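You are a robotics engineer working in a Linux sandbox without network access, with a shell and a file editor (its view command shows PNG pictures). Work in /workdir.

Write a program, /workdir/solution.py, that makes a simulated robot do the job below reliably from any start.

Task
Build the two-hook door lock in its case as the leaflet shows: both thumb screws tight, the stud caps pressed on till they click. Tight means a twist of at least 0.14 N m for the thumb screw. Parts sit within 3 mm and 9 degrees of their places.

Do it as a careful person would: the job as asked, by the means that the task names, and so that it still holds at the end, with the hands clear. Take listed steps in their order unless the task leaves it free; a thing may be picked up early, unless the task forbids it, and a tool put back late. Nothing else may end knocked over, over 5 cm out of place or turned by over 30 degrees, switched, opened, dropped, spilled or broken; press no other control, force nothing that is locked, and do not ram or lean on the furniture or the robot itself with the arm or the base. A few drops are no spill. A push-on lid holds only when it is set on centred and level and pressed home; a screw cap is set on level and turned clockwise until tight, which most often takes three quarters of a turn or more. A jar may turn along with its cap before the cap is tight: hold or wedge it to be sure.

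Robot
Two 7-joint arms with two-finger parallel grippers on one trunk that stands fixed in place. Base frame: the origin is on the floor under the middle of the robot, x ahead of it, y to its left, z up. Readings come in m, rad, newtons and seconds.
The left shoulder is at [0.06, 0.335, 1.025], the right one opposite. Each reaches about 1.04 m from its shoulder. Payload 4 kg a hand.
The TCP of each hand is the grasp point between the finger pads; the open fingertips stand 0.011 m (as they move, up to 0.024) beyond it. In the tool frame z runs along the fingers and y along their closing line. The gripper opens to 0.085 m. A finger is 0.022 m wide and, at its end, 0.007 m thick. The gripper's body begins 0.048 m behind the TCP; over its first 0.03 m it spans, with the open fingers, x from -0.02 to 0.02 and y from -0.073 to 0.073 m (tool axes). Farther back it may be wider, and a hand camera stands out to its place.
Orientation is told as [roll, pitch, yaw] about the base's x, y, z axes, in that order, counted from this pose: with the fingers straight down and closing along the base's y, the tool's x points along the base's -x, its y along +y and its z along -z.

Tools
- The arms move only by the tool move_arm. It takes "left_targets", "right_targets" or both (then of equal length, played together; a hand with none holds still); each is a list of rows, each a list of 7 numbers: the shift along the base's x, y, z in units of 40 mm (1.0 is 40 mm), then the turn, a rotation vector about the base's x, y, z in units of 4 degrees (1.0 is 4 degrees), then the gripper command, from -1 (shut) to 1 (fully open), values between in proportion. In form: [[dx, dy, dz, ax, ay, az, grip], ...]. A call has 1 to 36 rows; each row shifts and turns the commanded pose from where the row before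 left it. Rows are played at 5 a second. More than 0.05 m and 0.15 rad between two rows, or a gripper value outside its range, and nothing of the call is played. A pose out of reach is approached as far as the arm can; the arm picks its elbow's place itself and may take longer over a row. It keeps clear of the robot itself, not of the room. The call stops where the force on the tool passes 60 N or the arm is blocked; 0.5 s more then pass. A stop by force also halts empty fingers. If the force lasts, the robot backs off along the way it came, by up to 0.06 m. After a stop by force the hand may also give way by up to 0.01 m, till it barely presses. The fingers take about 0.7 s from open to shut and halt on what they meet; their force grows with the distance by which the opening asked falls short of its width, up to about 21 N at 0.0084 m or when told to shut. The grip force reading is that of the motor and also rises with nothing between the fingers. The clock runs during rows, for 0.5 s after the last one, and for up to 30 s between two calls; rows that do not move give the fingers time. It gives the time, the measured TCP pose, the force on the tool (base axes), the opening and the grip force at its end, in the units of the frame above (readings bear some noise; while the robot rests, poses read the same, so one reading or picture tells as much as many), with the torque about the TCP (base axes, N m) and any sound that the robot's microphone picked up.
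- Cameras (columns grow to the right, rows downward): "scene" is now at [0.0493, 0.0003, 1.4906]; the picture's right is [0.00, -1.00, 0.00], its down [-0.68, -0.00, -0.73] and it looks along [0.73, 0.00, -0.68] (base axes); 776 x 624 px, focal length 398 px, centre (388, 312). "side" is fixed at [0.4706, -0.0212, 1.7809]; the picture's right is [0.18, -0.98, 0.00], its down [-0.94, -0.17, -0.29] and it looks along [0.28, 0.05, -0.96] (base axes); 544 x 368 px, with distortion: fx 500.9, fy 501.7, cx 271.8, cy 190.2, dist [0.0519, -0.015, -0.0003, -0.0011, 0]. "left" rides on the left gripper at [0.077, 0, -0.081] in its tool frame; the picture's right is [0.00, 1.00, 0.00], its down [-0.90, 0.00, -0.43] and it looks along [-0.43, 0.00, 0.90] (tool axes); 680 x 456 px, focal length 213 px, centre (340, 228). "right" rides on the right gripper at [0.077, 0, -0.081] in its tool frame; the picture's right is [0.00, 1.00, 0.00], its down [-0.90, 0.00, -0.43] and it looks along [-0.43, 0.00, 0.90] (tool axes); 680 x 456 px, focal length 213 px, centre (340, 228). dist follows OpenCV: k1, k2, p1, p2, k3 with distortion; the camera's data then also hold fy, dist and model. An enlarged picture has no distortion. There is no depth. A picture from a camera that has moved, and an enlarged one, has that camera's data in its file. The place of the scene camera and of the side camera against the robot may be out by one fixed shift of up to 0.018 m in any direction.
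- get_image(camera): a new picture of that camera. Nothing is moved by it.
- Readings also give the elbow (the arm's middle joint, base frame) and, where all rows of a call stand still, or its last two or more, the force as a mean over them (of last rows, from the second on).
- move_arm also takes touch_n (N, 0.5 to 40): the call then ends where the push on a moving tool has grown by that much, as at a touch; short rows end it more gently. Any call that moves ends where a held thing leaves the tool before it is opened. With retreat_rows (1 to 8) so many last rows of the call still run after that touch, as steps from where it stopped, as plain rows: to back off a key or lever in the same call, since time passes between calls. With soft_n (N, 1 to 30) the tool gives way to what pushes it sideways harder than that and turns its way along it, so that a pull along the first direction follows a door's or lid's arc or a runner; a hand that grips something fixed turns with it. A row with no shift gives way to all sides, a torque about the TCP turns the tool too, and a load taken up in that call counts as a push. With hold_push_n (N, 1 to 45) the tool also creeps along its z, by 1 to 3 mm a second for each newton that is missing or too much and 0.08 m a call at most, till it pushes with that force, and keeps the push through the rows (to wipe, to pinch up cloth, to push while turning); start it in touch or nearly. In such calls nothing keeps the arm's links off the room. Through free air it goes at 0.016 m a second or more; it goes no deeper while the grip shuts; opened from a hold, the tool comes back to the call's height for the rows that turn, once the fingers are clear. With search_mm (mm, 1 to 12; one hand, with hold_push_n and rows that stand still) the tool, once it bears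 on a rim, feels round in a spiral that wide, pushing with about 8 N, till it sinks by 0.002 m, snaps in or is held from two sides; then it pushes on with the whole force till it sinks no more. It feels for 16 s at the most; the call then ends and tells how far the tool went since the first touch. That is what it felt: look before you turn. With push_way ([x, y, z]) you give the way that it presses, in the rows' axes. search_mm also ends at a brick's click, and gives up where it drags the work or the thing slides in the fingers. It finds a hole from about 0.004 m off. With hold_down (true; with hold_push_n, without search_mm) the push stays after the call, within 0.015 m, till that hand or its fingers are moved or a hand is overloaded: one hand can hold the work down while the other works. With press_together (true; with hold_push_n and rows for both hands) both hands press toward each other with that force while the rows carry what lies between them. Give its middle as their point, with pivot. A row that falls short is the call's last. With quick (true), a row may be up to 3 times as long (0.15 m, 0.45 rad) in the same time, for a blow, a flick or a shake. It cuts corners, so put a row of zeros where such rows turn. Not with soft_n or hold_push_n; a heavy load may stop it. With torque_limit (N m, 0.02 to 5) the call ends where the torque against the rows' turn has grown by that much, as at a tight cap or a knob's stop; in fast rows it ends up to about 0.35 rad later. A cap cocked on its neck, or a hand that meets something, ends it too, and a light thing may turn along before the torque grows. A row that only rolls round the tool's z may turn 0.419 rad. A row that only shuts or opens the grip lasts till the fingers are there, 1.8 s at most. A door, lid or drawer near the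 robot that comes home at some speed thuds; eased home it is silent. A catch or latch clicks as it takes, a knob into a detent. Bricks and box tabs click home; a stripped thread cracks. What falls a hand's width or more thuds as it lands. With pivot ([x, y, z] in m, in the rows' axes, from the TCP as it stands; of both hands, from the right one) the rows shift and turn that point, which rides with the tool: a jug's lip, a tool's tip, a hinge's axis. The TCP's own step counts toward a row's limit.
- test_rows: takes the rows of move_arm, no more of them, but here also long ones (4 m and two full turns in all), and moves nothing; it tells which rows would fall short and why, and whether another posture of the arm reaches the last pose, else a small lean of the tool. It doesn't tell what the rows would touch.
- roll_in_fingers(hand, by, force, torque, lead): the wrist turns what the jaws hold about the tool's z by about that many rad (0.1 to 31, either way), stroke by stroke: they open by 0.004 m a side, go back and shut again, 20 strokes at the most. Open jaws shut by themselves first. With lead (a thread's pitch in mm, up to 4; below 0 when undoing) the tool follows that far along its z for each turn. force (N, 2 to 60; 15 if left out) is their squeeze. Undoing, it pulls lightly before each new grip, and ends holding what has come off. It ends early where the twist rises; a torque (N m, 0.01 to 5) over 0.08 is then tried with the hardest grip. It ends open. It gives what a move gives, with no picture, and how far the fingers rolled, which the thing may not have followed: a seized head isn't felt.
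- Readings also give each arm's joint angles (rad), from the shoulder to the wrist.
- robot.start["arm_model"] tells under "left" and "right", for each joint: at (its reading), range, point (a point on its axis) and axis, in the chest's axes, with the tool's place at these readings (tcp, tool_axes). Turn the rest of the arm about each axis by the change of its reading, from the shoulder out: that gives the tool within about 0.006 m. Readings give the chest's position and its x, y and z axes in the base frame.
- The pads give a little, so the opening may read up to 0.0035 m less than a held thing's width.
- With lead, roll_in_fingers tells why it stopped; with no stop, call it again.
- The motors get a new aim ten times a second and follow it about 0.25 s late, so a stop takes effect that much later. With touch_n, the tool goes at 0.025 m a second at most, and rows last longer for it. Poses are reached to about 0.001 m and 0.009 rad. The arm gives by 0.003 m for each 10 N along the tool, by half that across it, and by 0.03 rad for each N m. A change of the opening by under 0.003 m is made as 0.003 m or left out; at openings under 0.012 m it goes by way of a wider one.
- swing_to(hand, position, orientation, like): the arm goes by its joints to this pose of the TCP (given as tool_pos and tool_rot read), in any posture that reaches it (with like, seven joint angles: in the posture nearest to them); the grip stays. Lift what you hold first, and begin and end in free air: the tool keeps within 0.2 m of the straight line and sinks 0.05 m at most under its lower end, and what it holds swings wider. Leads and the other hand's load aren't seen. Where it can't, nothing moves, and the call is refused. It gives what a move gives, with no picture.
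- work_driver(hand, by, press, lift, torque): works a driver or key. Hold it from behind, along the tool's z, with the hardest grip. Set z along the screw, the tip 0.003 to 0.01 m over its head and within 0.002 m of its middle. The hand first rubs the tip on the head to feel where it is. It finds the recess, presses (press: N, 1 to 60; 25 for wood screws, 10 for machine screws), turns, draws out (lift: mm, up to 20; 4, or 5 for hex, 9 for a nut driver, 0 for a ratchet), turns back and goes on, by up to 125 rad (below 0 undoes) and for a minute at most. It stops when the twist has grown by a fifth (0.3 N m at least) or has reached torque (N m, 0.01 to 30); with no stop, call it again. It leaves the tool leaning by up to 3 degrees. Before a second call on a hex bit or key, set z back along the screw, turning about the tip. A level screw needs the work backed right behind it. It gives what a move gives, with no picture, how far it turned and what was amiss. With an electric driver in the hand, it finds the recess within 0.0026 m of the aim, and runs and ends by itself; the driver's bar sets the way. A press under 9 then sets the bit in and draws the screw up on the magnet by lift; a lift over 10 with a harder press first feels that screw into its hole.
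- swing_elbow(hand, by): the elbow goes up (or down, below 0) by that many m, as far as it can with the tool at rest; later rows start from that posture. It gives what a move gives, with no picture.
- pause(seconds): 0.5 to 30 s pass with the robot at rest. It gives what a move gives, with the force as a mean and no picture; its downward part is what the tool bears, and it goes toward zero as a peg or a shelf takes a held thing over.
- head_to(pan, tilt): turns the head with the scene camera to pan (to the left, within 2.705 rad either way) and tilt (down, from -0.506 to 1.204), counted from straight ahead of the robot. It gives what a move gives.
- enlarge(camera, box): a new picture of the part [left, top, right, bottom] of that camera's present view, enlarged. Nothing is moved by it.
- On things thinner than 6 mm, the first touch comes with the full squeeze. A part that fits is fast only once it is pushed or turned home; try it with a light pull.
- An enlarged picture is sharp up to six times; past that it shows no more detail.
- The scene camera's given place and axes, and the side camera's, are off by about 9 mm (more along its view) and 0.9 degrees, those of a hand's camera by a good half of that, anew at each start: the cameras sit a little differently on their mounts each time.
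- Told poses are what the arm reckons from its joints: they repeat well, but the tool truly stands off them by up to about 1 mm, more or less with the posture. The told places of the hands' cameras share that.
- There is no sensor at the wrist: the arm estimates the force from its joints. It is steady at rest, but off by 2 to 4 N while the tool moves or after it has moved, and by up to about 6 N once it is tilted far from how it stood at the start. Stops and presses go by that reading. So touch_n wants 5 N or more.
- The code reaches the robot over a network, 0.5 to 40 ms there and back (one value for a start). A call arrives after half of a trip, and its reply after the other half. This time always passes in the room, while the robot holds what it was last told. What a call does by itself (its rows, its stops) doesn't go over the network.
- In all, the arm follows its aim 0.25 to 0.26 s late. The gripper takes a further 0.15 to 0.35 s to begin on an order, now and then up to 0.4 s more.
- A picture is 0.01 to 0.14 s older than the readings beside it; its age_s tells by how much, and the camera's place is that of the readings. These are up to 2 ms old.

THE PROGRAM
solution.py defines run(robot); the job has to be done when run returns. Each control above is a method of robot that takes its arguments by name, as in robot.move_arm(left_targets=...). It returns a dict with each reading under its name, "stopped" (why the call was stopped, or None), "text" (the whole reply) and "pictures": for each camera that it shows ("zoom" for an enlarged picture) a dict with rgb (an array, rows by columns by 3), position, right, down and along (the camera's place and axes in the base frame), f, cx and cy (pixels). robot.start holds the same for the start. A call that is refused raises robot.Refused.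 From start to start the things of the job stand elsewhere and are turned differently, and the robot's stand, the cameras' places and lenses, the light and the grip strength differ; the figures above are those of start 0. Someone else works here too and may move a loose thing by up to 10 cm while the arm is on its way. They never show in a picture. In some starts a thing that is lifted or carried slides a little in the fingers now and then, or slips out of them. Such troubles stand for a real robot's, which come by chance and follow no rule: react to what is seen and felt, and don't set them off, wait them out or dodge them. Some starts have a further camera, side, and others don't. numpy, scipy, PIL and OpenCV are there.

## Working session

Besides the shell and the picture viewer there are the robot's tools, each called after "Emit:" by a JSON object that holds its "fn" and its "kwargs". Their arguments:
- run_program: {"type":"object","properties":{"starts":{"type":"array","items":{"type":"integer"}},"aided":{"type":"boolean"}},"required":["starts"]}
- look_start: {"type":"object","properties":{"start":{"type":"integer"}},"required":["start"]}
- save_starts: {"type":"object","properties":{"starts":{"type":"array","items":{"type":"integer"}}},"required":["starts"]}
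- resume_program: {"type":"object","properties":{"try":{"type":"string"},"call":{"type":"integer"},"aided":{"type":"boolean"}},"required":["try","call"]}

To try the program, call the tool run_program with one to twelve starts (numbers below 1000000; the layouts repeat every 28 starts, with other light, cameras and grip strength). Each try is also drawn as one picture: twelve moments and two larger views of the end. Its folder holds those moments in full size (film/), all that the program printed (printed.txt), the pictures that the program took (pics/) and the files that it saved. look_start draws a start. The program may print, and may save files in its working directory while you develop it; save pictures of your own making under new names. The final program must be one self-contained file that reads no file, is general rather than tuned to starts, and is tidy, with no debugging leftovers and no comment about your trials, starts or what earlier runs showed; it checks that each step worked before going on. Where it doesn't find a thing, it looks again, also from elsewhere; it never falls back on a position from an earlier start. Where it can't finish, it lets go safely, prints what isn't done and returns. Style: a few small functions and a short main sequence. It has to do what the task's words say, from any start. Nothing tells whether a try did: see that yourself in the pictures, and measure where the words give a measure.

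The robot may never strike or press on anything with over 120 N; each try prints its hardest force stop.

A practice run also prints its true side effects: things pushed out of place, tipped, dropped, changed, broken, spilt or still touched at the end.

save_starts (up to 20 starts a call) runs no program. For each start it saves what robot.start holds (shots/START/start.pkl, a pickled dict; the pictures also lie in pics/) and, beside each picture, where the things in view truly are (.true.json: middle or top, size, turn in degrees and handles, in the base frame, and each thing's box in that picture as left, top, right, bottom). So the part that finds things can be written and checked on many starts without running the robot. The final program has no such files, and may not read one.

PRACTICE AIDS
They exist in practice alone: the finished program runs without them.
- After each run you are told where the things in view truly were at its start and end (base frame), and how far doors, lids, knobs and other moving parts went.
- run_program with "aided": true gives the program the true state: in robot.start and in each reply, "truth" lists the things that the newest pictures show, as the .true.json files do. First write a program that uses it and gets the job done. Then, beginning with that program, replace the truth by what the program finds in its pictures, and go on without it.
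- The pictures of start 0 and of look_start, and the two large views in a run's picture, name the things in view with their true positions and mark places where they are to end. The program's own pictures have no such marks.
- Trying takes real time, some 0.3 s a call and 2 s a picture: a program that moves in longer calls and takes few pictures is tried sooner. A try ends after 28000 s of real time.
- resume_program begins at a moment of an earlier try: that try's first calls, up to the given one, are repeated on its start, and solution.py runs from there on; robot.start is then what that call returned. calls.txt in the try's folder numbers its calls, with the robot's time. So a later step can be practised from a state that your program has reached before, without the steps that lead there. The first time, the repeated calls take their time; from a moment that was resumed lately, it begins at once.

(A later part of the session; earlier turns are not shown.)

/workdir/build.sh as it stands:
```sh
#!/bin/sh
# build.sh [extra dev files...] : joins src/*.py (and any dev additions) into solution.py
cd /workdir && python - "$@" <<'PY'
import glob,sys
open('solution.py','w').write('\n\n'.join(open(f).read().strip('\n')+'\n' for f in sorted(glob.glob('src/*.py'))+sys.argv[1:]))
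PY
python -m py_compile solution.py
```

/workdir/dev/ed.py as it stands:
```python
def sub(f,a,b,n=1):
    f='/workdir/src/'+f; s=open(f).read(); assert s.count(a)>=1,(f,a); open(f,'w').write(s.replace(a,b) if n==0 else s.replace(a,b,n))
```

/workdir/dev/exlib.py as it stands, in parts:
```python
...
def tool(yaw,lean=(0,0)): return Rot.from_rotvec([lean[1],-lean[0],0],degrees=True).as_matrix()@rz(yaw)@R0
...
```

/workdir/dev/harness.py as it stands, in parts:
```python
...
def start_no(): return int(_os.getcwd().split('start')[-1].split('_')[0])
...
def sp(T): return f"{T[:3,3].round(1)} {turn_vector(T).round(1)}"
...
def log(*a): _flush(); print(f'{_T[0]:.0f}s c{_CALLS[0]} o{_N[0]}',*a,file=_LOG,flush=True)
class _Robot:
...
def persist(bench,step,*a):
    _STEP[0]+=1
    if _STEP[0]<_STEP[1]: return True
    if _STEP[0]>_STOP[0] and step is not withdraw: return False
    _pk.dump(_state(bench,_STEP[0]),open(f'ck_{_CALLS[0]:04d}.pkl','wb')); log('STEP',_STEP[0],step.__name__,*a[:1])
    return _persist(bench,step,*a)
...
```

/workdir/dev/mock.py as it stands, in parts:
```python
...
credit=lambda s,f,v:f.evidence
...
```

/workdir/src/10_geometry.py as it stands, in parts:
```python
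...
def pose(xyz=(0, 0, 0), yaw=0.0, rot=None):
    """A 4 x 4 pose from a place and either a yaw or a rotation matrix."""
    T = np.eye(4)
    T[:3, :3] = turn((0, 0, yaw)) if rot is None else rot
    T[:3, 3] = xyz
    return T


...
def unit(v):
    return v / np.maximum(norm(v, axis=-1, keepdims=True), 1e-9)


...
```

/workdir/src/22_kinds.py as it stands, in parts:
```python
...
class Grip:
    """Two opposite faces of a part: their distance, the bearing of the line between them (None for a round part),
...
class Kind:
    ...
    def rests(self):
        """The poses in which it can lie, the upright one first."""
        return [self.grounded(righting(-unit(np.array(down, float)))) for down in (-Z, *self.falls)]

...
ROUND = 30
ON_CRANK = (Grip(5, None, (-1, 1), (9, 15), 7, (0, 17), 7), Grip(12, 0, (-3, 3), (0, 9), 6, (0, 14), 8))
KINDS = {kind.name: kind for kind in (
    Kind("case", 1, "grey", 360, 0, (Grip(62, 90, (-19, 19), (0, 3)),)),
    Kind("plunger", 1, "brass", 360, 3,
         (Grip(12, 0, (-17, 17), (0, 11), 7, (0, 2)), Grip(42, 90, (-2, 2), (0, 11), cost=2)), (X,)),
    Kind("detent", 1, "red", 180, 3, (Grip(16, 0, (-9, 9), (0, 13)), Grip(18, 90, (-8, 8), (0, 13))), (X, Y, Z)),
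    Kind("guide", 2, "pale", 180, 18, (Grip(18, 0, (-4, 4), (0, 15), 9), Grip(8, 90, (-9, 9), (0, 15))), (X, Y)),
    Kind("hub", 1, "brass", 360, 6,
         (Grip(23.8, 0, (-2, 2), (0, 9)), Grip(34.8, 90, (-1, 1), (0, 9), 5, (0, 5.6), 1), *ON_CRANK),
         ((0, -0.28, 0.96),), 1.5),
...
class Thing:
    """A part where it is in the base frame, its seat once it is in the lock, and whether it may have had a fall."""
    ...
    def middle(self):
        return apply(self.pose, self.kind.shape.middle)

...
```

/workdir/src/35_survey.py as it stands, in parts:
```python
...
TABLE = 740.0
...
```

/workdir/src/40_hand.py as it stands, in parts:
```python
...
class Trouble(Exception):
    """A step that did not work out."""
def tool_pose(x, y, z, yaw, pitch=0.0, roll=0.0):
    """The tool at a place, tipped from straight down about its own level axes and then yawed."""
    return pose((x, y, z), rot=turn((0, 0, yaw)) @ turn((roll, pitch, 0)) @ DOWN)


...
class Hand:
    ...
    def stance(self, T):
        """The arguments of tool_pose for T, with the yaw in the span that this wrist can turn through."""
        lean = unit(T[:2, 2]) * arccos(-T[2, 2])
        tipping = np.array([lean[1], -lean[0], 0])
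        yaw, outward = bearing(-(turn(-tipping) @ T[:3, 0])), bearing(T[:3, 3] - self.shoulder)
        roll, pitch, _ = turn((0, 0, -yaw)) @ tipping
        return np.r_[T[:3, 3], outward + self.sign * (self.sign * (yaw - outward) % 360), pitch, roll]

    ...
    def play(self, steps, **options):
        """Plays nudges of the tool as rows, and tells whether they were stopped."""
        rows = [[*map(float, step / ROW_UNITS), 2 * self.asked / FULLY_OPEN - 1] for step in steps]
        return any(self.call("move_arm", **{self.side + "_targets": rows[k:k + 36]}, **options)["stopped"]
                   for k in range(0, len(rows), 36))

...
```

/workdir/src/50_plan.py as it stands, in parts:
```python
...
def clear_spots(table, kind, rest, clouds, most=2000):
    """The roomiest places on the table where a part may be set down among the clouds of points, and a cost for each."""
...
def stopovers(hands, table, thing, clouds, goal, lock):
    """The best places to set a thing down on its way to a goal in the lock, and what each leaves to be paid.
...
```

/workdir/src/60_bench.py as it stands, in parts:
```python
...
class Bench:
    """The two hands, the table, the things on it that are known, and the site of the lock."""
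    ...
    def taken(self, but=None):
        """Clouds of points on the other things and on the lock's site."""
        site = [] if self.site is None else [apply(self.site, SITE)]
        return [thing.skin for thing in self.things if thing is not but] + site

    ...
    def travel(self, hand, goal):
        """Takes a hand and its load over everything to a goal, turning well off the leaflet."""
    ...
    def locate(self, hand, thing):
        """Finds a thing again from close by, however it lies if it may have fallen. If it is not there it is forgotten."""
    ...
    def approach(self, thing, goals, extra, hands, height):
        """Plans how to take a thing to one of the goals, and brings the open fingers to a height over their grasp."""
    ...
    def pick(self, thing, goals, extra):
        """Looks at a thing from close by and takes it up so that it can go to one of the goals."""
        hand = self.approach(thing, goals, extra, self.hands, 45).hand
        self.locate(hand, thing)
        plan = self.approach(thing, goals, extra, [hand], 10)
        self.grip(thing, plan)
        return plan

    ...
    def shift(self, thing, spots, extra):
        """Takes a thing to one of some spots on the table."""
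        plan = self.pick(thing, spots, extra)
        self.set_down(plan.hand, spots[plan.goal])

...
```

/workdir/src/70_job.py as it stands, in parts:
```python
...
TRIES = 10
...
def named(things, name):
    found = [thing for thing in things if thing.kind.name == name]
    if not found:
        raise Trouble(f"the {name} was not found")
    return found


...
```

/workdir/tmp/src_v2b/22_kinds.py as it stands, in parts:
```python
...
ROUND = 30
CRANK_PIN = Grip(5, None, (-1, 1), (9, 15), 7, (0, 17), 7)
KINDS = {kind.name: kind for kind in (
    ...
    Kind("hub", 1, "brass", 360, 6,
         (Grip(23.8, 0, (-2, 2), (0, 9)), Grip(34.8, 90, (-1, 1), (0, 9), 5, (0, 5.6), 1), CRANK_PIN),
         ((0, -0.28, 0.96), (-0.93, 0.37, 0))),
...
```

```bash
cd /workdir/dev && python - <<'EOF'
from ed import sub
sub('22_kinds.py','ON_CRANK = (Grip(5, None, (-1, 1), (9, 15), 7, (0, 17), 7), Grip(12, 0, (-3, 3), (0, 9), 6, (0, 14), 8))','CRANK_PIN = Grip(5, None, (-1, 1), (9, 15), 7, (0, 17), 7)')
sub('22_kinds.py',' *ON_CRANK)',' CRANK_PIN)',0)
sub('60_bench.py','''        hand = self.approach(thing, goals, extra, self.hands, 45).hand
        self.locate(hand, thing)
''','''        hand, up = self.approach(thing, goals, extra, self.hands, 45).hand, thing.pose[2, :3]
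        self.locate(hand, thing)
        if up @ thing.pose[2, :3] < 0.9:
            raise Trouble(f"the {thing.kind.name} lies another way up")
''')
EOF
cd ..; for d in runs/01[0-5]_start*; do [ -f $d/log.txt ] && grep -B3 -A4 "left the tool" $d/log.txt | grep -v "fit \|reach\|^--" | cut -c1-190 | sed "s|^|${d#runs/} |"; done | head -90
```

```text
012_start1 362s c191 o26 CHECKPOINT 191 lock 5
012_start1 362s c191 o26 PICK hub [721.2  97.6 740. ] [  -0.    -0.  -178.8]
012_start1 381s c199 o27   text: move_arm stopped in row 5 (left hand): the held thing left the tool; the commanded pose is now the measured one
012_start1 381s c199 o27 TROUBLE the left arm was stopped
012_start1 402s c224 o27 CHECKPOINT 224 lock 5
012_start1 402s c224 o27 PICK hub [720.8  97.7 740. ] [  -0.    -0.  -179.1]
012_start2 692s c339 o53 PICK cover [755.7 199.1 748.2] [ -3.6  -1.9 -88.4]
012_start2 735s c351 o54 TROUBLE the fingers did not close on the cover
012_start2 738s c353 o54   text: move_arm stopped in row 3 (left hand): the held thing left the tool; the commanded pose is now the measured one
012_start2 738s c353 o54 TROUBLE the left arm was stopped
012_start2 760s c378 o54 CHECKPOINT 378 lock 10
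012_start2 760s c378 o54 PICK cover [752.3 199.  747.8] [ -2.1  -2.7 -89.2]
012_start2 781s c386 o55 TROUBLE the fingers did not close on the cover
012_start2 782s c387 o55   text: move_arm stopped in row 3 (left hand): the held thing left the tool; the commanded pose is now the measured one
012_start2 782s c387 o55 Traceback (most recent call last):
012_start2   File "solution.py", line 1517, in run
012_start2     try: _run(_Robot(robot))
012_start2          ~~~~^^^^^^^^^^^^^^^
012_start3 180s c95 o9 PICK detent [522.1 256.1 740. ] [ 0.   0.  72.4]
012_start3 200s c106 o10   picked left 18 open 18.0 cost 1.4 stance [523. 254. 805.  72.  -0.  -0.] goal [605.8  30.6 743. ] [  0.    0.  -80.1]
012_start3 206s c108 o10   text: swing_to stopped (left hand): the held thing left the tool; the commanded pose is now the measured one
012_start3 206s c108 o10 TROUBLE the left arm was stopped
012_start3 232s c135 o10 CHECKPOINT 135 lock 2
012_start3 232s c135 o10 PICK detent [520.8 254.4 740. ] [  0.    0.  141.2]
015_start1 166s c76 o4 PICK case [690.6 -90.7 740. ] [  0.    0.  -85.6]
015_start1 184s c83 o5   text: move_arm stopped in row 2 (right hand): the held thing left the tool; the commanded pose is now the measured one
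015_start1 187s c85 o5   picked right 62 open 62.0 cost 4.2 stance [690. -89. 794. -85.   0.  -0.] goal [550.  50. 740.] [ 0.  0. 90.]
015_start1 187s c85 o5   SETDOWN case [550.  50. 740.] [ 0.  0. 90.]
015_start1 1746s c794 o137   picked right 19 open 18.8 cost 1.4 stance [ 546. -361.  801. -310.    0.    0.] goal [555.1  50.  773. ] [ 0.  0. 90.]
015_start1 1748s c795 o137   text: move_arm stopped in row 5 (right hand): the held thing left the tool; the commanded pose is now the measured one
015_start1 1748s c795 o137 TROUBLE the lever slipped out of the fingers
015_start1 1776s c821 o137 SURVEY wanted ['lever'] found [('lever', '[ 525.7 -264.9  756. ] [176.1 -37.3  -0. ]')]
015_start1 1780s c823 o138 PICK lever [ 525.2 -264.1  756.4] [176.3 -36.4  -0. ]
015_start1 1835s c848 o141   picked right 40.5 open 40.4 cost 13.2 stance [ 554. -231.  800. -245.   60.   11.] goal [ 550. -260.  740.] [0. 0. 0.]
015_start1 1835s c848 o141   SETDOWN lever [ 550. -260.  740.] [0. 0. 0.]
015_start1 1839s c849 o141   text: move_arm stopped in row 15 (right hand): the held thing left the tool; the commanded pose is now the measured one
015_start1 1839s c849 o141 TROUBLE the lever slipped out of the fingers
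015_start1 1875s c879 o141 SURVEY wanted ['lever'] found [('lever', '[ 512.9 -211.4  740. ] [ 0.   0.  10.4]')]
015_start1 1880s c881 o142 PICK lever [ 513.2 -210.3  756.2] [179.3  16.    0. ]
015_start1 2236s c1069 o168   picked right 40.5 open 40.4 cost 33.1 stance [ 672.  -11.  804. -300.  -30.    0.] goal [700.  -20.  749.4] [-20.3 125.6 127.3]
015_start1 2236s c1069 o168   SETDOWN lever [700.  -20.  749.4] [-20.3 125.6 127.3]
015_start1 2252s c1072 o168   text: move_arm heard: thud | stopped in row 4 (right hand): the held thing left the tool; the commanded pose is now the measured one
015_start1 2252s c1072 o168 TROUBLE the lever slipped out of the fingers
015_start1 2278s c1098 o168 SURVEY wanted ['lever'] found [('lever', '[636.6  -0.3 756. ] [  8.3 179.8   0. ]')]
015_start1 2292s c1102 o169 PICK lever [636.   -0.4 756.4] [  7.9 179.8   0. ]
015_start1 2655s c1266 o196   picked right 14 open 14.0 cost 2.7 stance [ 758. -109.  803. -135.   10.    0.] goal [532.9 112.6 781. ] [ 0.   0.  59.3]
015_start1 2657s c1267 o196   text: move_arm stopped in row 8 (right hand): the held thing left the tool; the commanded pose is now the measured one
015_start1 2657s c1267 o196 TROUBLE the cap slipped out of the fingers
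015_start1 2684s c1293 o196 SURVEY wanted ['cap'] found [('cap', '[657.4 -60.6 740. ] [ 0.   0.  -0.2]')]
015_start1 2688s c1295 o197 PICK cap [655.6 -53.4 747. ] [ 62.   73.7 -62. ]
015_start1 2710s c1303 o198   text: move_arm stopped in row 3 (right hand): the held thing left the tool; the commanded pose is now the measured one
015_start1 2710s c1303 o198 TROUBLE the fingers did not close on the cap
015_start1 2738s c1329 o198 SURVEY wanted ['cap'] found [('cap', '[660.5 -40.9 747. ] [ 101.9   40.6 -101.9]')]
015_start1 2743s c1331 o199 PICK cap [660.7 -41.9 747.1] [ 107.    34.2 -107. ]
015_start1 2771s c1340 o200   text: move_arm stopped in row 3 (left hand): the held thing left the tool; the commanded pose is now the measured one
015_start1 2771s c1340 o200 TROUBLE the fingers did not close on the cap
015_start1 2796s c1365 o200 SURVEY wanted ['cap', 'rack', 'stand'] found [('rack', '[760.4 231.6 740. ] [ 0.   0.  91.5]'), ('cap', '[667.4 -45.3 747. ] [ 119.3   15.6 -119.3]'), ('stand', '[ 786.4 -30
015_start1 2802s c1367 o201 PICK cap [668.  -46.3 747.1] [ 120.    14.5 -120. ]
015_start2 567s c309 o50 TROUBLE the fingers did not close on the cover
015_start2 568s c310 o50   text: move_arm stopped in row 3 (left hand): the held thing left the tool; the commanded pose is now the measured one
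015_start2 589s c334 o50 SURVEY wanted ['cover', 'cap'] found [('cover', '[764.9 198.5 748.3] [ -2.9  -2.3 -85.2]'), ('cap', '[ 806.2 -244.9  740. ] [ 0.   0.  14.8]')]
015_start2 632s c346 o52 PICK cover [762.6 199.5 747.5] [ -3.   -1.9 -85.3]
015_start2 668s c357 o53 TROUBLE the fingers did not close on the cover
015_start2 669s c358 o53   text: move_arm stopped in row 1 (left hand): the held thing left the tool; the commanded pose is now the measured one
015_start2 690s c382 o53 SURVEY wanted ['cover', 'cap'] found [('cover', '[775.  197.4 747.3] [ -2.9  -3.  -81.2]'), ('cap', '[ 809.2 -249.2  740. ] [0. 0. 0.]')]
015_start2 725s c394 o55 PICK cover [772.  197.9 747.5] [ -3.3  -2.2 -81. ]
015_start2 824s c427 o58 TROUBLE the fingers did not close on the cover
015_start2 825s c428 o58   text: move_arm stopped in row 3 (right hand): the held thing left the tool; the commanded pose is now the measured one
015_start2 855s c455 o58 SURVEY wanted 12 found 12
015_start2 978s c498 o69 TROUBLE the fingers did not close on the cover
015_start2 979s c499 o69   text: move_arm stopped in row 3 (right hand): the held thing left the tool; the commanded pose is now the measured one
015_start2 1007s c524 o69 SURVEY wanted ['cover'] found [('cover', '[580.   99.7 739.9] [-1.2 -0.5 89.9]')]
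015_start2 1020s c529 o70 PICK cover [578.4  99.8 740.6] [-0.1  0.3 89.8]
015_start2 1042s c539 o71 TROUBLE the fingers did not close on the cover
015_start2 1043s c540 o71   text: move_arm stopped in row 1 (right hand): the held thing left the tool; the commanded pose is now the measured one
015_start2 1062s c563 o71 SURVEY wanted ['cover'] found [('cover', '[579.7  99.6 740.4] [-1.  -0.8 90.1]')]
015_start2 1078s c568 o72 PICK cover [577.8 101.4 740.8] [ 0.4  0.1 90.1]
015_start2 1114s c580 o73 TROUBLE the fingers did not close on the cover
015_start2 1114s c580 o73 STEP 14 withdraw
015_start2 1115s c581 o73   text: move_arm stopped in row 1 (right hand): the held thing left the tool; the commanded pose is now the measured one
015_start2 1131s c585 o73 END real 1708 cpu 72
015_start6 426s c268 o49 PICK bar [684.4  92.4 751.8] [-0.3 -0.6 81.2]
015_start6 450s c278 o50   text: move_arm stopped in row 5 (right hand): the held thing left the tool; the commanded pose is now the measured one
015_start6 450s c278 o50 TROUBLE the bar slipped out of the fingers
015_start6 482s c306 o50 SURVEY wanted ['bar', 'rack'] found [('bar', '[695.6  95.3 741.6] [ -3.5  -3.5 127.1]'), ('rack', '[736.3  85.1 740. ] [ 0.   0.  81.4]')]
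015_start6 490s c309 o51 PICK bar [693.   93.2 747.9] [ -8.4  -0.8 125.7]
```

```bash
cd /workdir && cat > dev/exp4.py <<'EOF'
_DROPS={0:['screw','cap','handle','guide','spindle','cylinder','plunger'],
        1:['cylinder','screw','spindle','detent','cap','lever','handle'],
        2:['guide','handle','screw','cap','hook','spindle','hub'],
        3:['cap','detent','lever','cylinder','screw','guide','faceplate']}
_rng=np.random.default_rng(start_no())
def _truth(b,name,tag):
    key={'handle':'pull handle','spindle':'spindle','cap':'stud cap'}.get(name,name)
    for h in sorted(b.hands,key=lambda h:h.tool[2,3])[:1]:
        T=h.robot.get_image(camera=h.side).get('truth') or []; T=T.get('things',T) if isinstance(T,dict) else T
        log('TRUTH',tag,[(np.round(np.array(t['centre'])*1e3).tolist(),t['yaw'],t['tilt']) for t in T if key in t['name'] and 'centre' in t])
def _drop(b,name):
    if _D.get('done')==name: return
    thing=min([t for t in named(b.loose,name) if t.upright],key=lambda t:t.middle[0])
    hand=b.pick(thing,[thing.pose],[0]).hand
    spots,c=clear_spots(b.table,thing.kind,thing.kind.rests[0],b.taken()); d=spots[:,:2,3]-hand.tool[:2,3]
    to=spots[np.argmin(c+norm(d,axis=1)/60+(np.abs(spots[:,0,3]-640)>70)*9+(norm(spots[:,:2,3]-hand.shoulder[:2],axis=1)>680)*9),:2,3]
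    s=hand.stance(hand.tool); way=unit(np.array([0,_rng.choice([-1,1])])+_rng.normal(size=2)*.2)
    b.travel(hand,tool_pose(*(to-way*35),s[2]+15,s[3],*((25,0) if name in('handle',) else (s[4]+25,10))) @ pose() if name not in('handle','faceplate') else tool_pose(*(to-way*35),s[2]+15,s[3],0,28))
    hand.load=None; hand.asked=min(85,hand.opening+25); _D['done']=name
    hand.play([np.r_[way*14,0,0,0,0]]*4+[np.r_[0,0,20,0,0,0]]*2); _truth(b,name,'dropped')
    raise Trouble('staged drop')
_D={}
def _stand(b,name):
    _drop(b,name)
    if sum(t.kind.name==name for t in b.things)<KINDS[name].count: raise Trouble('not found')
    for thing in [t for t in b.loose if t.fallen and t.kind.grips]:
        for _ in range(4):
            if thing.upright:
                b.locate(b.approach(thing,[thing.pose],[0],b.hands,45).hand,thing); _truth(b,thing.kind.name,'checked '+sp(thing.pose))
                if thing.upright: thing.fallen=False; break
            b.shift(thing,*b.stopovers(thing,pose((600,0,TABLE+30),90)))
def run(robot):
    global TRIES; TRIES=5; t=_tm.time()
    r=_Robot(robot); b=Bench(r)
    try:
        persist(b,get_ready); persist(b,Bench.survey)
        for name in _DROPS[start_no()%4]:
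            if _T[0]<1500: log('RESULT',name,persist(b,_stand,name))
    except Exception: log(traceback.format_exc())
    log('END real',round(_tm.time()-t),'cpu',round(_tm.process_time()))
EOF
./build.sh dev/harness.py dev/exp4.py && python dev/mock.py 3
```

```text
The lock is built.
3 site [600.   0.] 100 hook:l22/0/4>TABLE case:l62/0/4>TABLE plun:l12/0/2 dete:l16/0/1 guid:l18/0/2 guid:l18/0/2 hub:l34.8/-10/6 hook:l22/0/2 hook:l22/0/3 bar:l13/-0/2 face:l4/0/1 cove:l58/-17/7 scre:r19.8/0/1 scre:r19.8/0/1 back:r48/0/1 spin:r8/10/3 leve:r19/0/1 cyli:r17/0/1 hand:r14/0/2 cap:r14/0/1 cap:r14/-20/6 robot 719s cpu 32s {('stand', 'spindle'), ('case', 'screw'), ('plunger', 1), ('faceplate', 3), ('detent', 1)}
```

Emit:
{"fn": "run_program", "kwargs": {"starts": [0,1,2,3], "aided": true}}

```text
start 0: the program ran to its end; ended at 1215 s after 664 calls; force stops 0; side effects: none; picture: runs/020_start0/film.png
truly, at the start (base frame, m): lock case middle [0.752, 0.008, 0.754], turned -94.0 degrees; lock hook middle [0.619, 0.213, 0.748], turned -76.0 degrees; guide block middle [0.598, 0.067, 0.748], turned 54.0 degrees; lock hook middle [0.707, 0.395, 0.748], turned 4.0 degrees; guide block middle [0.683, 0.174, 0.748], turned -177.0 degrees; drive hub middle [0.541, 0.234, 0.748], turned 137.0 degrees; strike plunger middle [0.586, 0.359, 0.745], turned 170.0 degrees; detent block middle [0.564, 0.411, 0.747], turned -107.0 degrees; drive bar middle [0.743, 0.239, 0.753], turned -90.0 degrees; faceplate middle [0.612, -0.102, 0.749], turned -92.0 degrees; lock cover middle [0.825, 0.248, 0.764], turned 90.0 degrees; square spindle middle [0.835, -0.305, 0.765], turned -90.0 degrees; backplate middle [0.767, -0.224, 0.744], turned -104.0 degrees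; key cylinder middle [0.604, -0.307, 0.751], turned 158.0 degrees; thumb lever middle [0.705, -0.384, 0.748], turned 175.0 degrees; pull handle middle [0.679, -0.191, 0.761], turned 105.0 degrees
truly, at the end (base frame, m): lock case middle [0.752, 0.008, 0.754], turned -94.0 degrees; lock hook middle [0.619, 0.213, 0.748], turned -76.0 degrees; guide block middle [0.555, 0.036, 0.748], turned -166.0 degrees; lock hook middle [0.707, 0.395, 0.748], turned 4.0 degrees; guide block middle [0.683, 0.174, 0.748], turned -177.0 degrees; drive hub middle [0.541, 0.234, 0.748], turned 137.0 degrees; strike plunger middle [0.602, 0.313, 0.745], turned 175.0 degrees; detent block middle [0.564, 0.411, 0.747], turned -107.0 degrees; drive bar middle [0.743, 0.239, 0.753], turned -90.0 degrees; faceplate middle [0.612, -0.102, 0.749], turned -92.0 degrees; lock cover middle [0.825, 0.248, 0.764], turned 90.0 degrees; square spindle middle [0.58, -0.44, 0.761], turned 90.0 degrees; backplate middle [0.767, -0.224, 0.744], turned -104.0 degrees; key cylinder middle [0.576, -0.34, 0.749], turned 133.0 degrees; thumb lever middle [0.705, -0.384, 0.748], turned 175.0 degrees; pull handle middle [0.68, -0.221, 0.761], turned 60.0 degrees
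Trouble: staged drop.
Trouble: staged drop.
Trouble: no hand can take the cap there.
Trouble: staged drop.
Trouble: staged drop.
Trouble: staged drop.
Trouble: staged drop.
Trouble: the cylinder lies another way up.
Trouble: the fingers did not close on the cylinder.
Trouble: the right arm was stopped.
Trouble: staged drop.
Trouble: the fingers did not close on the cylinder.
Trouble: the fingers did not close on the cylinder.
Trouble: the right arm was stopped.

start 1: the program ran to its end; ended at 1220 s after 648 calls; force stops 0; side effects: none; picture: runs/020_start1/film.png
truly, at the start (base frame, m): lock case middle [0.689, -0.089, 0.754], turned -86.0 degrees; lock hook middle [0.532, 0.236, 0.748], turned 54.0 degrees; guide block middle [0.808, 0.047, 0.748], turned 85.0 degrees; lock hook middle [0.645, 0.084, 0.748], turned 36.0 degrees; guide block middle [0.6, 0.009, 0.748], turned -9.0 degrees; drive hub middle [0.721, 0.093, 0.748], turned -179.0 degrees; strike plunger middle [0.673, 0.375, 0.745], turned 137.0 degrees; detent block middle [0.646, 0.204, 0.747], turned 115.0 degrees; drive bar middle [0.707, 0.23, 0.753], turned -88.0 degrees; faceplate middle [0.524, -0.097, 0.749], turned -99.0 degrees; lock cover middle [0.784, 0.232, 0.764], turned -88.0 degrees; square spindle middle [0.785, -0.355, 0.765], turned -90.0 degrees; backplate middle [0.754, -0.459, 0.744], turned -1.0 degrees; key cylinder middle [0.779, -0.034, 0.751], turned 39.0 degrees; thumb lever middle [0.552, -0.352, 0.748], turned 51.0 degrees; pull handle middle [0.644, -0.321, 0.761], turned -84.0 degrees
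truly, at the end (base frame, m): lock case middle [0.689, -0.089, 0.754], turned -86.0 degrees; lock hook middle [0.532, 0.236, 0.748], turned 54.0 degrees; guide block middle [0.808, 0.047, 0.748], turned 85.0 degrees; lock hook middle [0.645, 0.084, 0.748], turned 36.0 degrees; guide block middle [0.6, 0.009, 0.748], turned -9.0 degrees; drive hub middle [0.721, 0.093, 0.748], turned -179.0 degrees; strike plunger middle [0.673, 0.375, 0.745], turned 137.0 degrees; detent block middle [0.641, 0.192, 0.747], turned 180.0 degrees; drive bar middle [0.707, 0.23, 0.753], turned -88.0 degrees; faceplate middle [0.568, -0.052, 0.749], turned -100.0 degrees; lock cover middle [0.784, 0.232, 0.764], turned -88.0 degrees; square spindle middle [0.609, -0.439, 0.761], turned 0.0 degrees; backplate middle [0.754, -0.459, 0.744], turned -1.0 degrees; key cylinder middle [0.58, -0.23, 0.751], turned 94.0 degrees; thumb lever middle [0.564, -0.373, 0.748], turned 44.0 degrees; pull handle middle [0.62, -0.3, 0.761], turned 1.0 degrees
Trouble: staged drop.
Trouble: the cylinder lies another way up.
Trouble: the faceplate is not where it was.
Trouble: staged drop.
Trouble: the screw slipped out of the fingers.
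Trouble: staged drop.
Trouble: staged drop.
Trouble: staged drop.
Trouble: staged drop.
Trouble: staged drop.

start 2: the program ran to its end; ended at 1389 s after 800 calls; force stops 0; side effects: none; picture: runs/020_start2/film.png
truly, at the start (base frame, m): lock case middle [0.7, -0.15, 0.754], turned -90.0 degrees; lock hook middle [0.631, 0.229, 0.748], turned -171.0 degrees; guide block middle [0.638, -0.017, 0.748], turned -42.0 degrees; lock hook middle [0.629, 0.071, 0.748], turned -172.0 degrees; guide block middle [0.633, -0.227, 0.748], turned 59.0 degrees; drive hub middle [0.607, -0.143, 0.748], turned 50.0 degrees; strike plunger middle [0.542, 0.061, 0.745], turned -99.0 degrees; detent block middle [0.6, -0.09, 0.747], turned 154.0 degrees; drive bar middle [0.698, 0.105, 0.753], turned -101.0 degrees; faceplate middle [0.536, -0.126, 0.749], turned -91.0 degrees; lock cover middle [0.753, 0.201, 0.761], turned -88.0 degrees; square spindle middle [0.785, -0.455, 0.765], turned -90.0 degrees; backplate middle [0.723, -0.393, 0.744], turned -86.0 degrees; key cylinder middle [0.827, -0.531, 0.751], turned -129.0 degrees; thumb lever middle [0.547, -0.327, 0.748], turned 70.0 degrees; pull handle middle [0.594, -0.399, 0.761], turned -85.0 degrees
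truly, at the end (base frame, m): lock case middle [0.7, -0.15, 0.754], turned -90.0 degrees; lock hook middle [0.631, 0.229, 0.748], turned -171.0 degrees; guide block middle [0.638, -0.017, 0.748], turned -42.0 degrees; lock hook middle [0.603, 0.095, 0.748], turned 180.0 degrees; guide block middle [0.655, -0.24, 0.748], turned -157.0 degrees; drive hub middle [0.608, -0.145, 0.748], turned 41.0 degrees; strike plunger middle [0.542, 0.061, 0.745], turned -99.0 degrees; detent block middle [0.6, -0.09, 0.747], turned 154.0 degrees; drive bar middle [0.698, 0.105, 0.753], turned -101.0 degrees; faceplate middle [0.536, -0.126, 0.749], turned -91.0 degrees; lock cover middle [0.753, 0.201, 0.761], turned -88.0 degrees; square spindle middle [0.659, -0.437, 0.75], turned 61.0 degrees; backplate middle [0.723, -0.393, 0.744], turned -86.0 degrees; key cylinder middle [0.827, -0.531, 0.751], turned -129.0 degrees; thumb lever middle [0.547, -0.327, 0.748], turned 70.0 degrees; pull handle middle [0.599, -0.42, 0.761], turned -29.0 degrees
Trouble: staged drop.
Trouble: staged drop.
Trouble: the screw is not where it was.
Trouble: the screw is not where it was.
Trouble: staged drop.
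Trouble: staged drop.
Trouble: staged drop.
Trouble: staged drop.
Trouble: no hand can take the spindle there.
Trouble: no hand can take the spindle there.
Trouble: no hand can take the spindle there.
Trouble: staged drop.
Trouble: no hand can take the spindle there.
Trouble: no hand can take the spindle there.
Trouble: no hand can take the spindle there.
Trouble: the spindle lies another way up.

start 3: the program ran to its end; ended at 1017 s after 556 calls; force stops 0; side effects: none; picture: runs/020_start3/film.png
truly, at the start (base frame, m): lock case middle [0.718, 0.086, 0.754], turned -83.0 degrees; lock hook middle [0.617, -0.013, 0.748], turned 6.0 degrees; guide block middle [0.563, 0.454, 0.748], turned -103.0 degrees; lock hook middle [0.598, 0.379, 0.748], turned 93.0 degrees; guide block middle [0.609, 0.216, 0.748], turned 11.0 degrees; drive hub middle [0.798, 0.183, 0.748], turned -37.0 degrees; strike plunger middle [0.636, 0.169, 0.745], turned 57.0 degrees; detent block middle [0.523, 0.253, 0.747], turned -108.0 degrees; drive bar middle [0.692, 0.329, 0.753], turned -86.0 degrees; faceplate middle [0.527, 0.062, 0.749], turned -94.0 degrees; lock cover middle [0.84, 0.362, 0.762], turned -32.0 degrees; square spindle middle [0.785, -0.255, 0.765], turned -90.0 degrees; backplate middle [0.693, -0.172, 0.744], turned 79.0 degrees; key cylinder middle [0.578, -0.242, 0.751], turned -153.0 degrees; thumb lever middle [0.608, -0.299, 0.748], turned 78.0 degrees; pull handle middle [0.764, -0.373, 0.761], turned -91.0 degrees
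truly, at the end (base frame, m): lock case middle [0.718, 0.086, 0.754], turned -83.0 degrees; lock hook middle [0.617, -0.013, 0.748], turned 6.0 degrees; guide block middle [0.567, 0.402, 0.748], turned 86.0 degrees; lock hook middle [0.598, 0.379, 0.748], turned 93.0 degrees; guide block middle [0.609, 0.216, 0.748], turned 11.0 degrees; drive hub middle [0.798, 0.183, 0.748], turned -37.0 degrees; strike plunger middle [0.636, 0.169, 0.745], turned 57.0 degrees; detent block middle [0.58, 0.282, 0.747], turned -90.0 degrees; drive bar middle [0.692, 0.329, 0.753], turned -86.0 degrees; faceplate middle [0.557, 0.02, 0.749], turned -91.0 degrees; lock cover middle [0.84, 0.362, 0.762], turned -32.0 degrees; square spindle middle [0.785, -0.255, 0.765], turned -90.0 degrees; backplate middle [0.693, -0.172, 0.744], turned 79.0 degrees; key cylinder middle [0.58, -0.231, 0.751], turned -3.0 degrees; thumb lever middle [0.649, -0.344, 0.748], turned 30.0 degrees; pull handle middle [0.764, -0.373, 0.761], turned -91.0 degrees
Trouble: staged drop.
Trouble: the right arm was stopped.
Trouble: the right arm was stopped.
Trouble: the right arm was stopped.
Trouble: staged drop.
Trouble: the right arm was stopped.
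Trouble: the right arm was stopped.
Trouble: the right arm was stopped.
Trouble: the right arm was stopped.
Trouble: the right arm was stopped.
Trouble: staged drop.
Trouble: the cylinder lies another way up.
Trouble: staged drop.
Trouble: staged drop.
Trouble: staged drop.
```

```bash
cd /workdir; ls; ls src dev runs | head -120; wc -l src/*.py
```

```text
__pycache__
build.sh
dev
mont.py
pics
runs
shots
solution.py
src
start0
tmp
dev:
ba.py
ck.py
ed.py
ex1.py
ex2.py
ex3.py
ex4.py
ex5.py
ex6.py
ex7.py
exlib.py
exp1.py
exp2.py
exp3.py
exp4.py
found.pkl
harness.py
he.py
he0.pkl
he1.pkl
lg.sh
lib.py
meas.py
mock.py
mounts.pkl
pm.py
rect.py
refit.py
rig.py
rigfit.py
show.py
spy.py
sv.py
t_bias.py
t_cal.py
t_cal2.py
t_cyl.py
t_fall.py
t_holds.py
t_ov.py
t_plan.py
t_rs.py
t_rs2.py
t_sc.py
t_sv.py
t_wall.py
t_wall2.py
t_wall3.py

runs:
002_start0
003_start0
004_start0
005_start0
005_start1
005_start2
005_start3
006_start0
006_start1
006_start2
006_start3
007_start0
007_start1
007_start10
007_start13
007_start2
007_start3
007_start4
007_start5
007_start6
007_start7
007_start8
007_start9
008_start0
009_start3
009_start4
010_start1
010_start2
010_start3
010_start4
011_start3
012_start1
012_start2
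012_start3
012_start4
013_start1
014_start1
015_start1
015_start2
015_start6
015_start8
016_start8
017_start6
018_start6
019_start6
020_start0
020_start1
020_start2
020_start3

src:
00_head.py
10_geometry.py
20_parts.py
22_kinds.py
25_gripper.py
30_vision.py
35_survey.py
40_hand.py
50_plan.py
60_bench.py
70_job.py
   16 src/00_head.py
  203 src/10_geometry.py
  102 src/20_parts.py
  135 src/22_kinds.py
   34 src/25_gripper.py
  209 src/30_vision.py
  214 src/35_survey.py
  212 src/40_hand.py
  198 src/50_plan.py
  267 src/60_bench.py
  202 src/70_job.py
 1792 total
```

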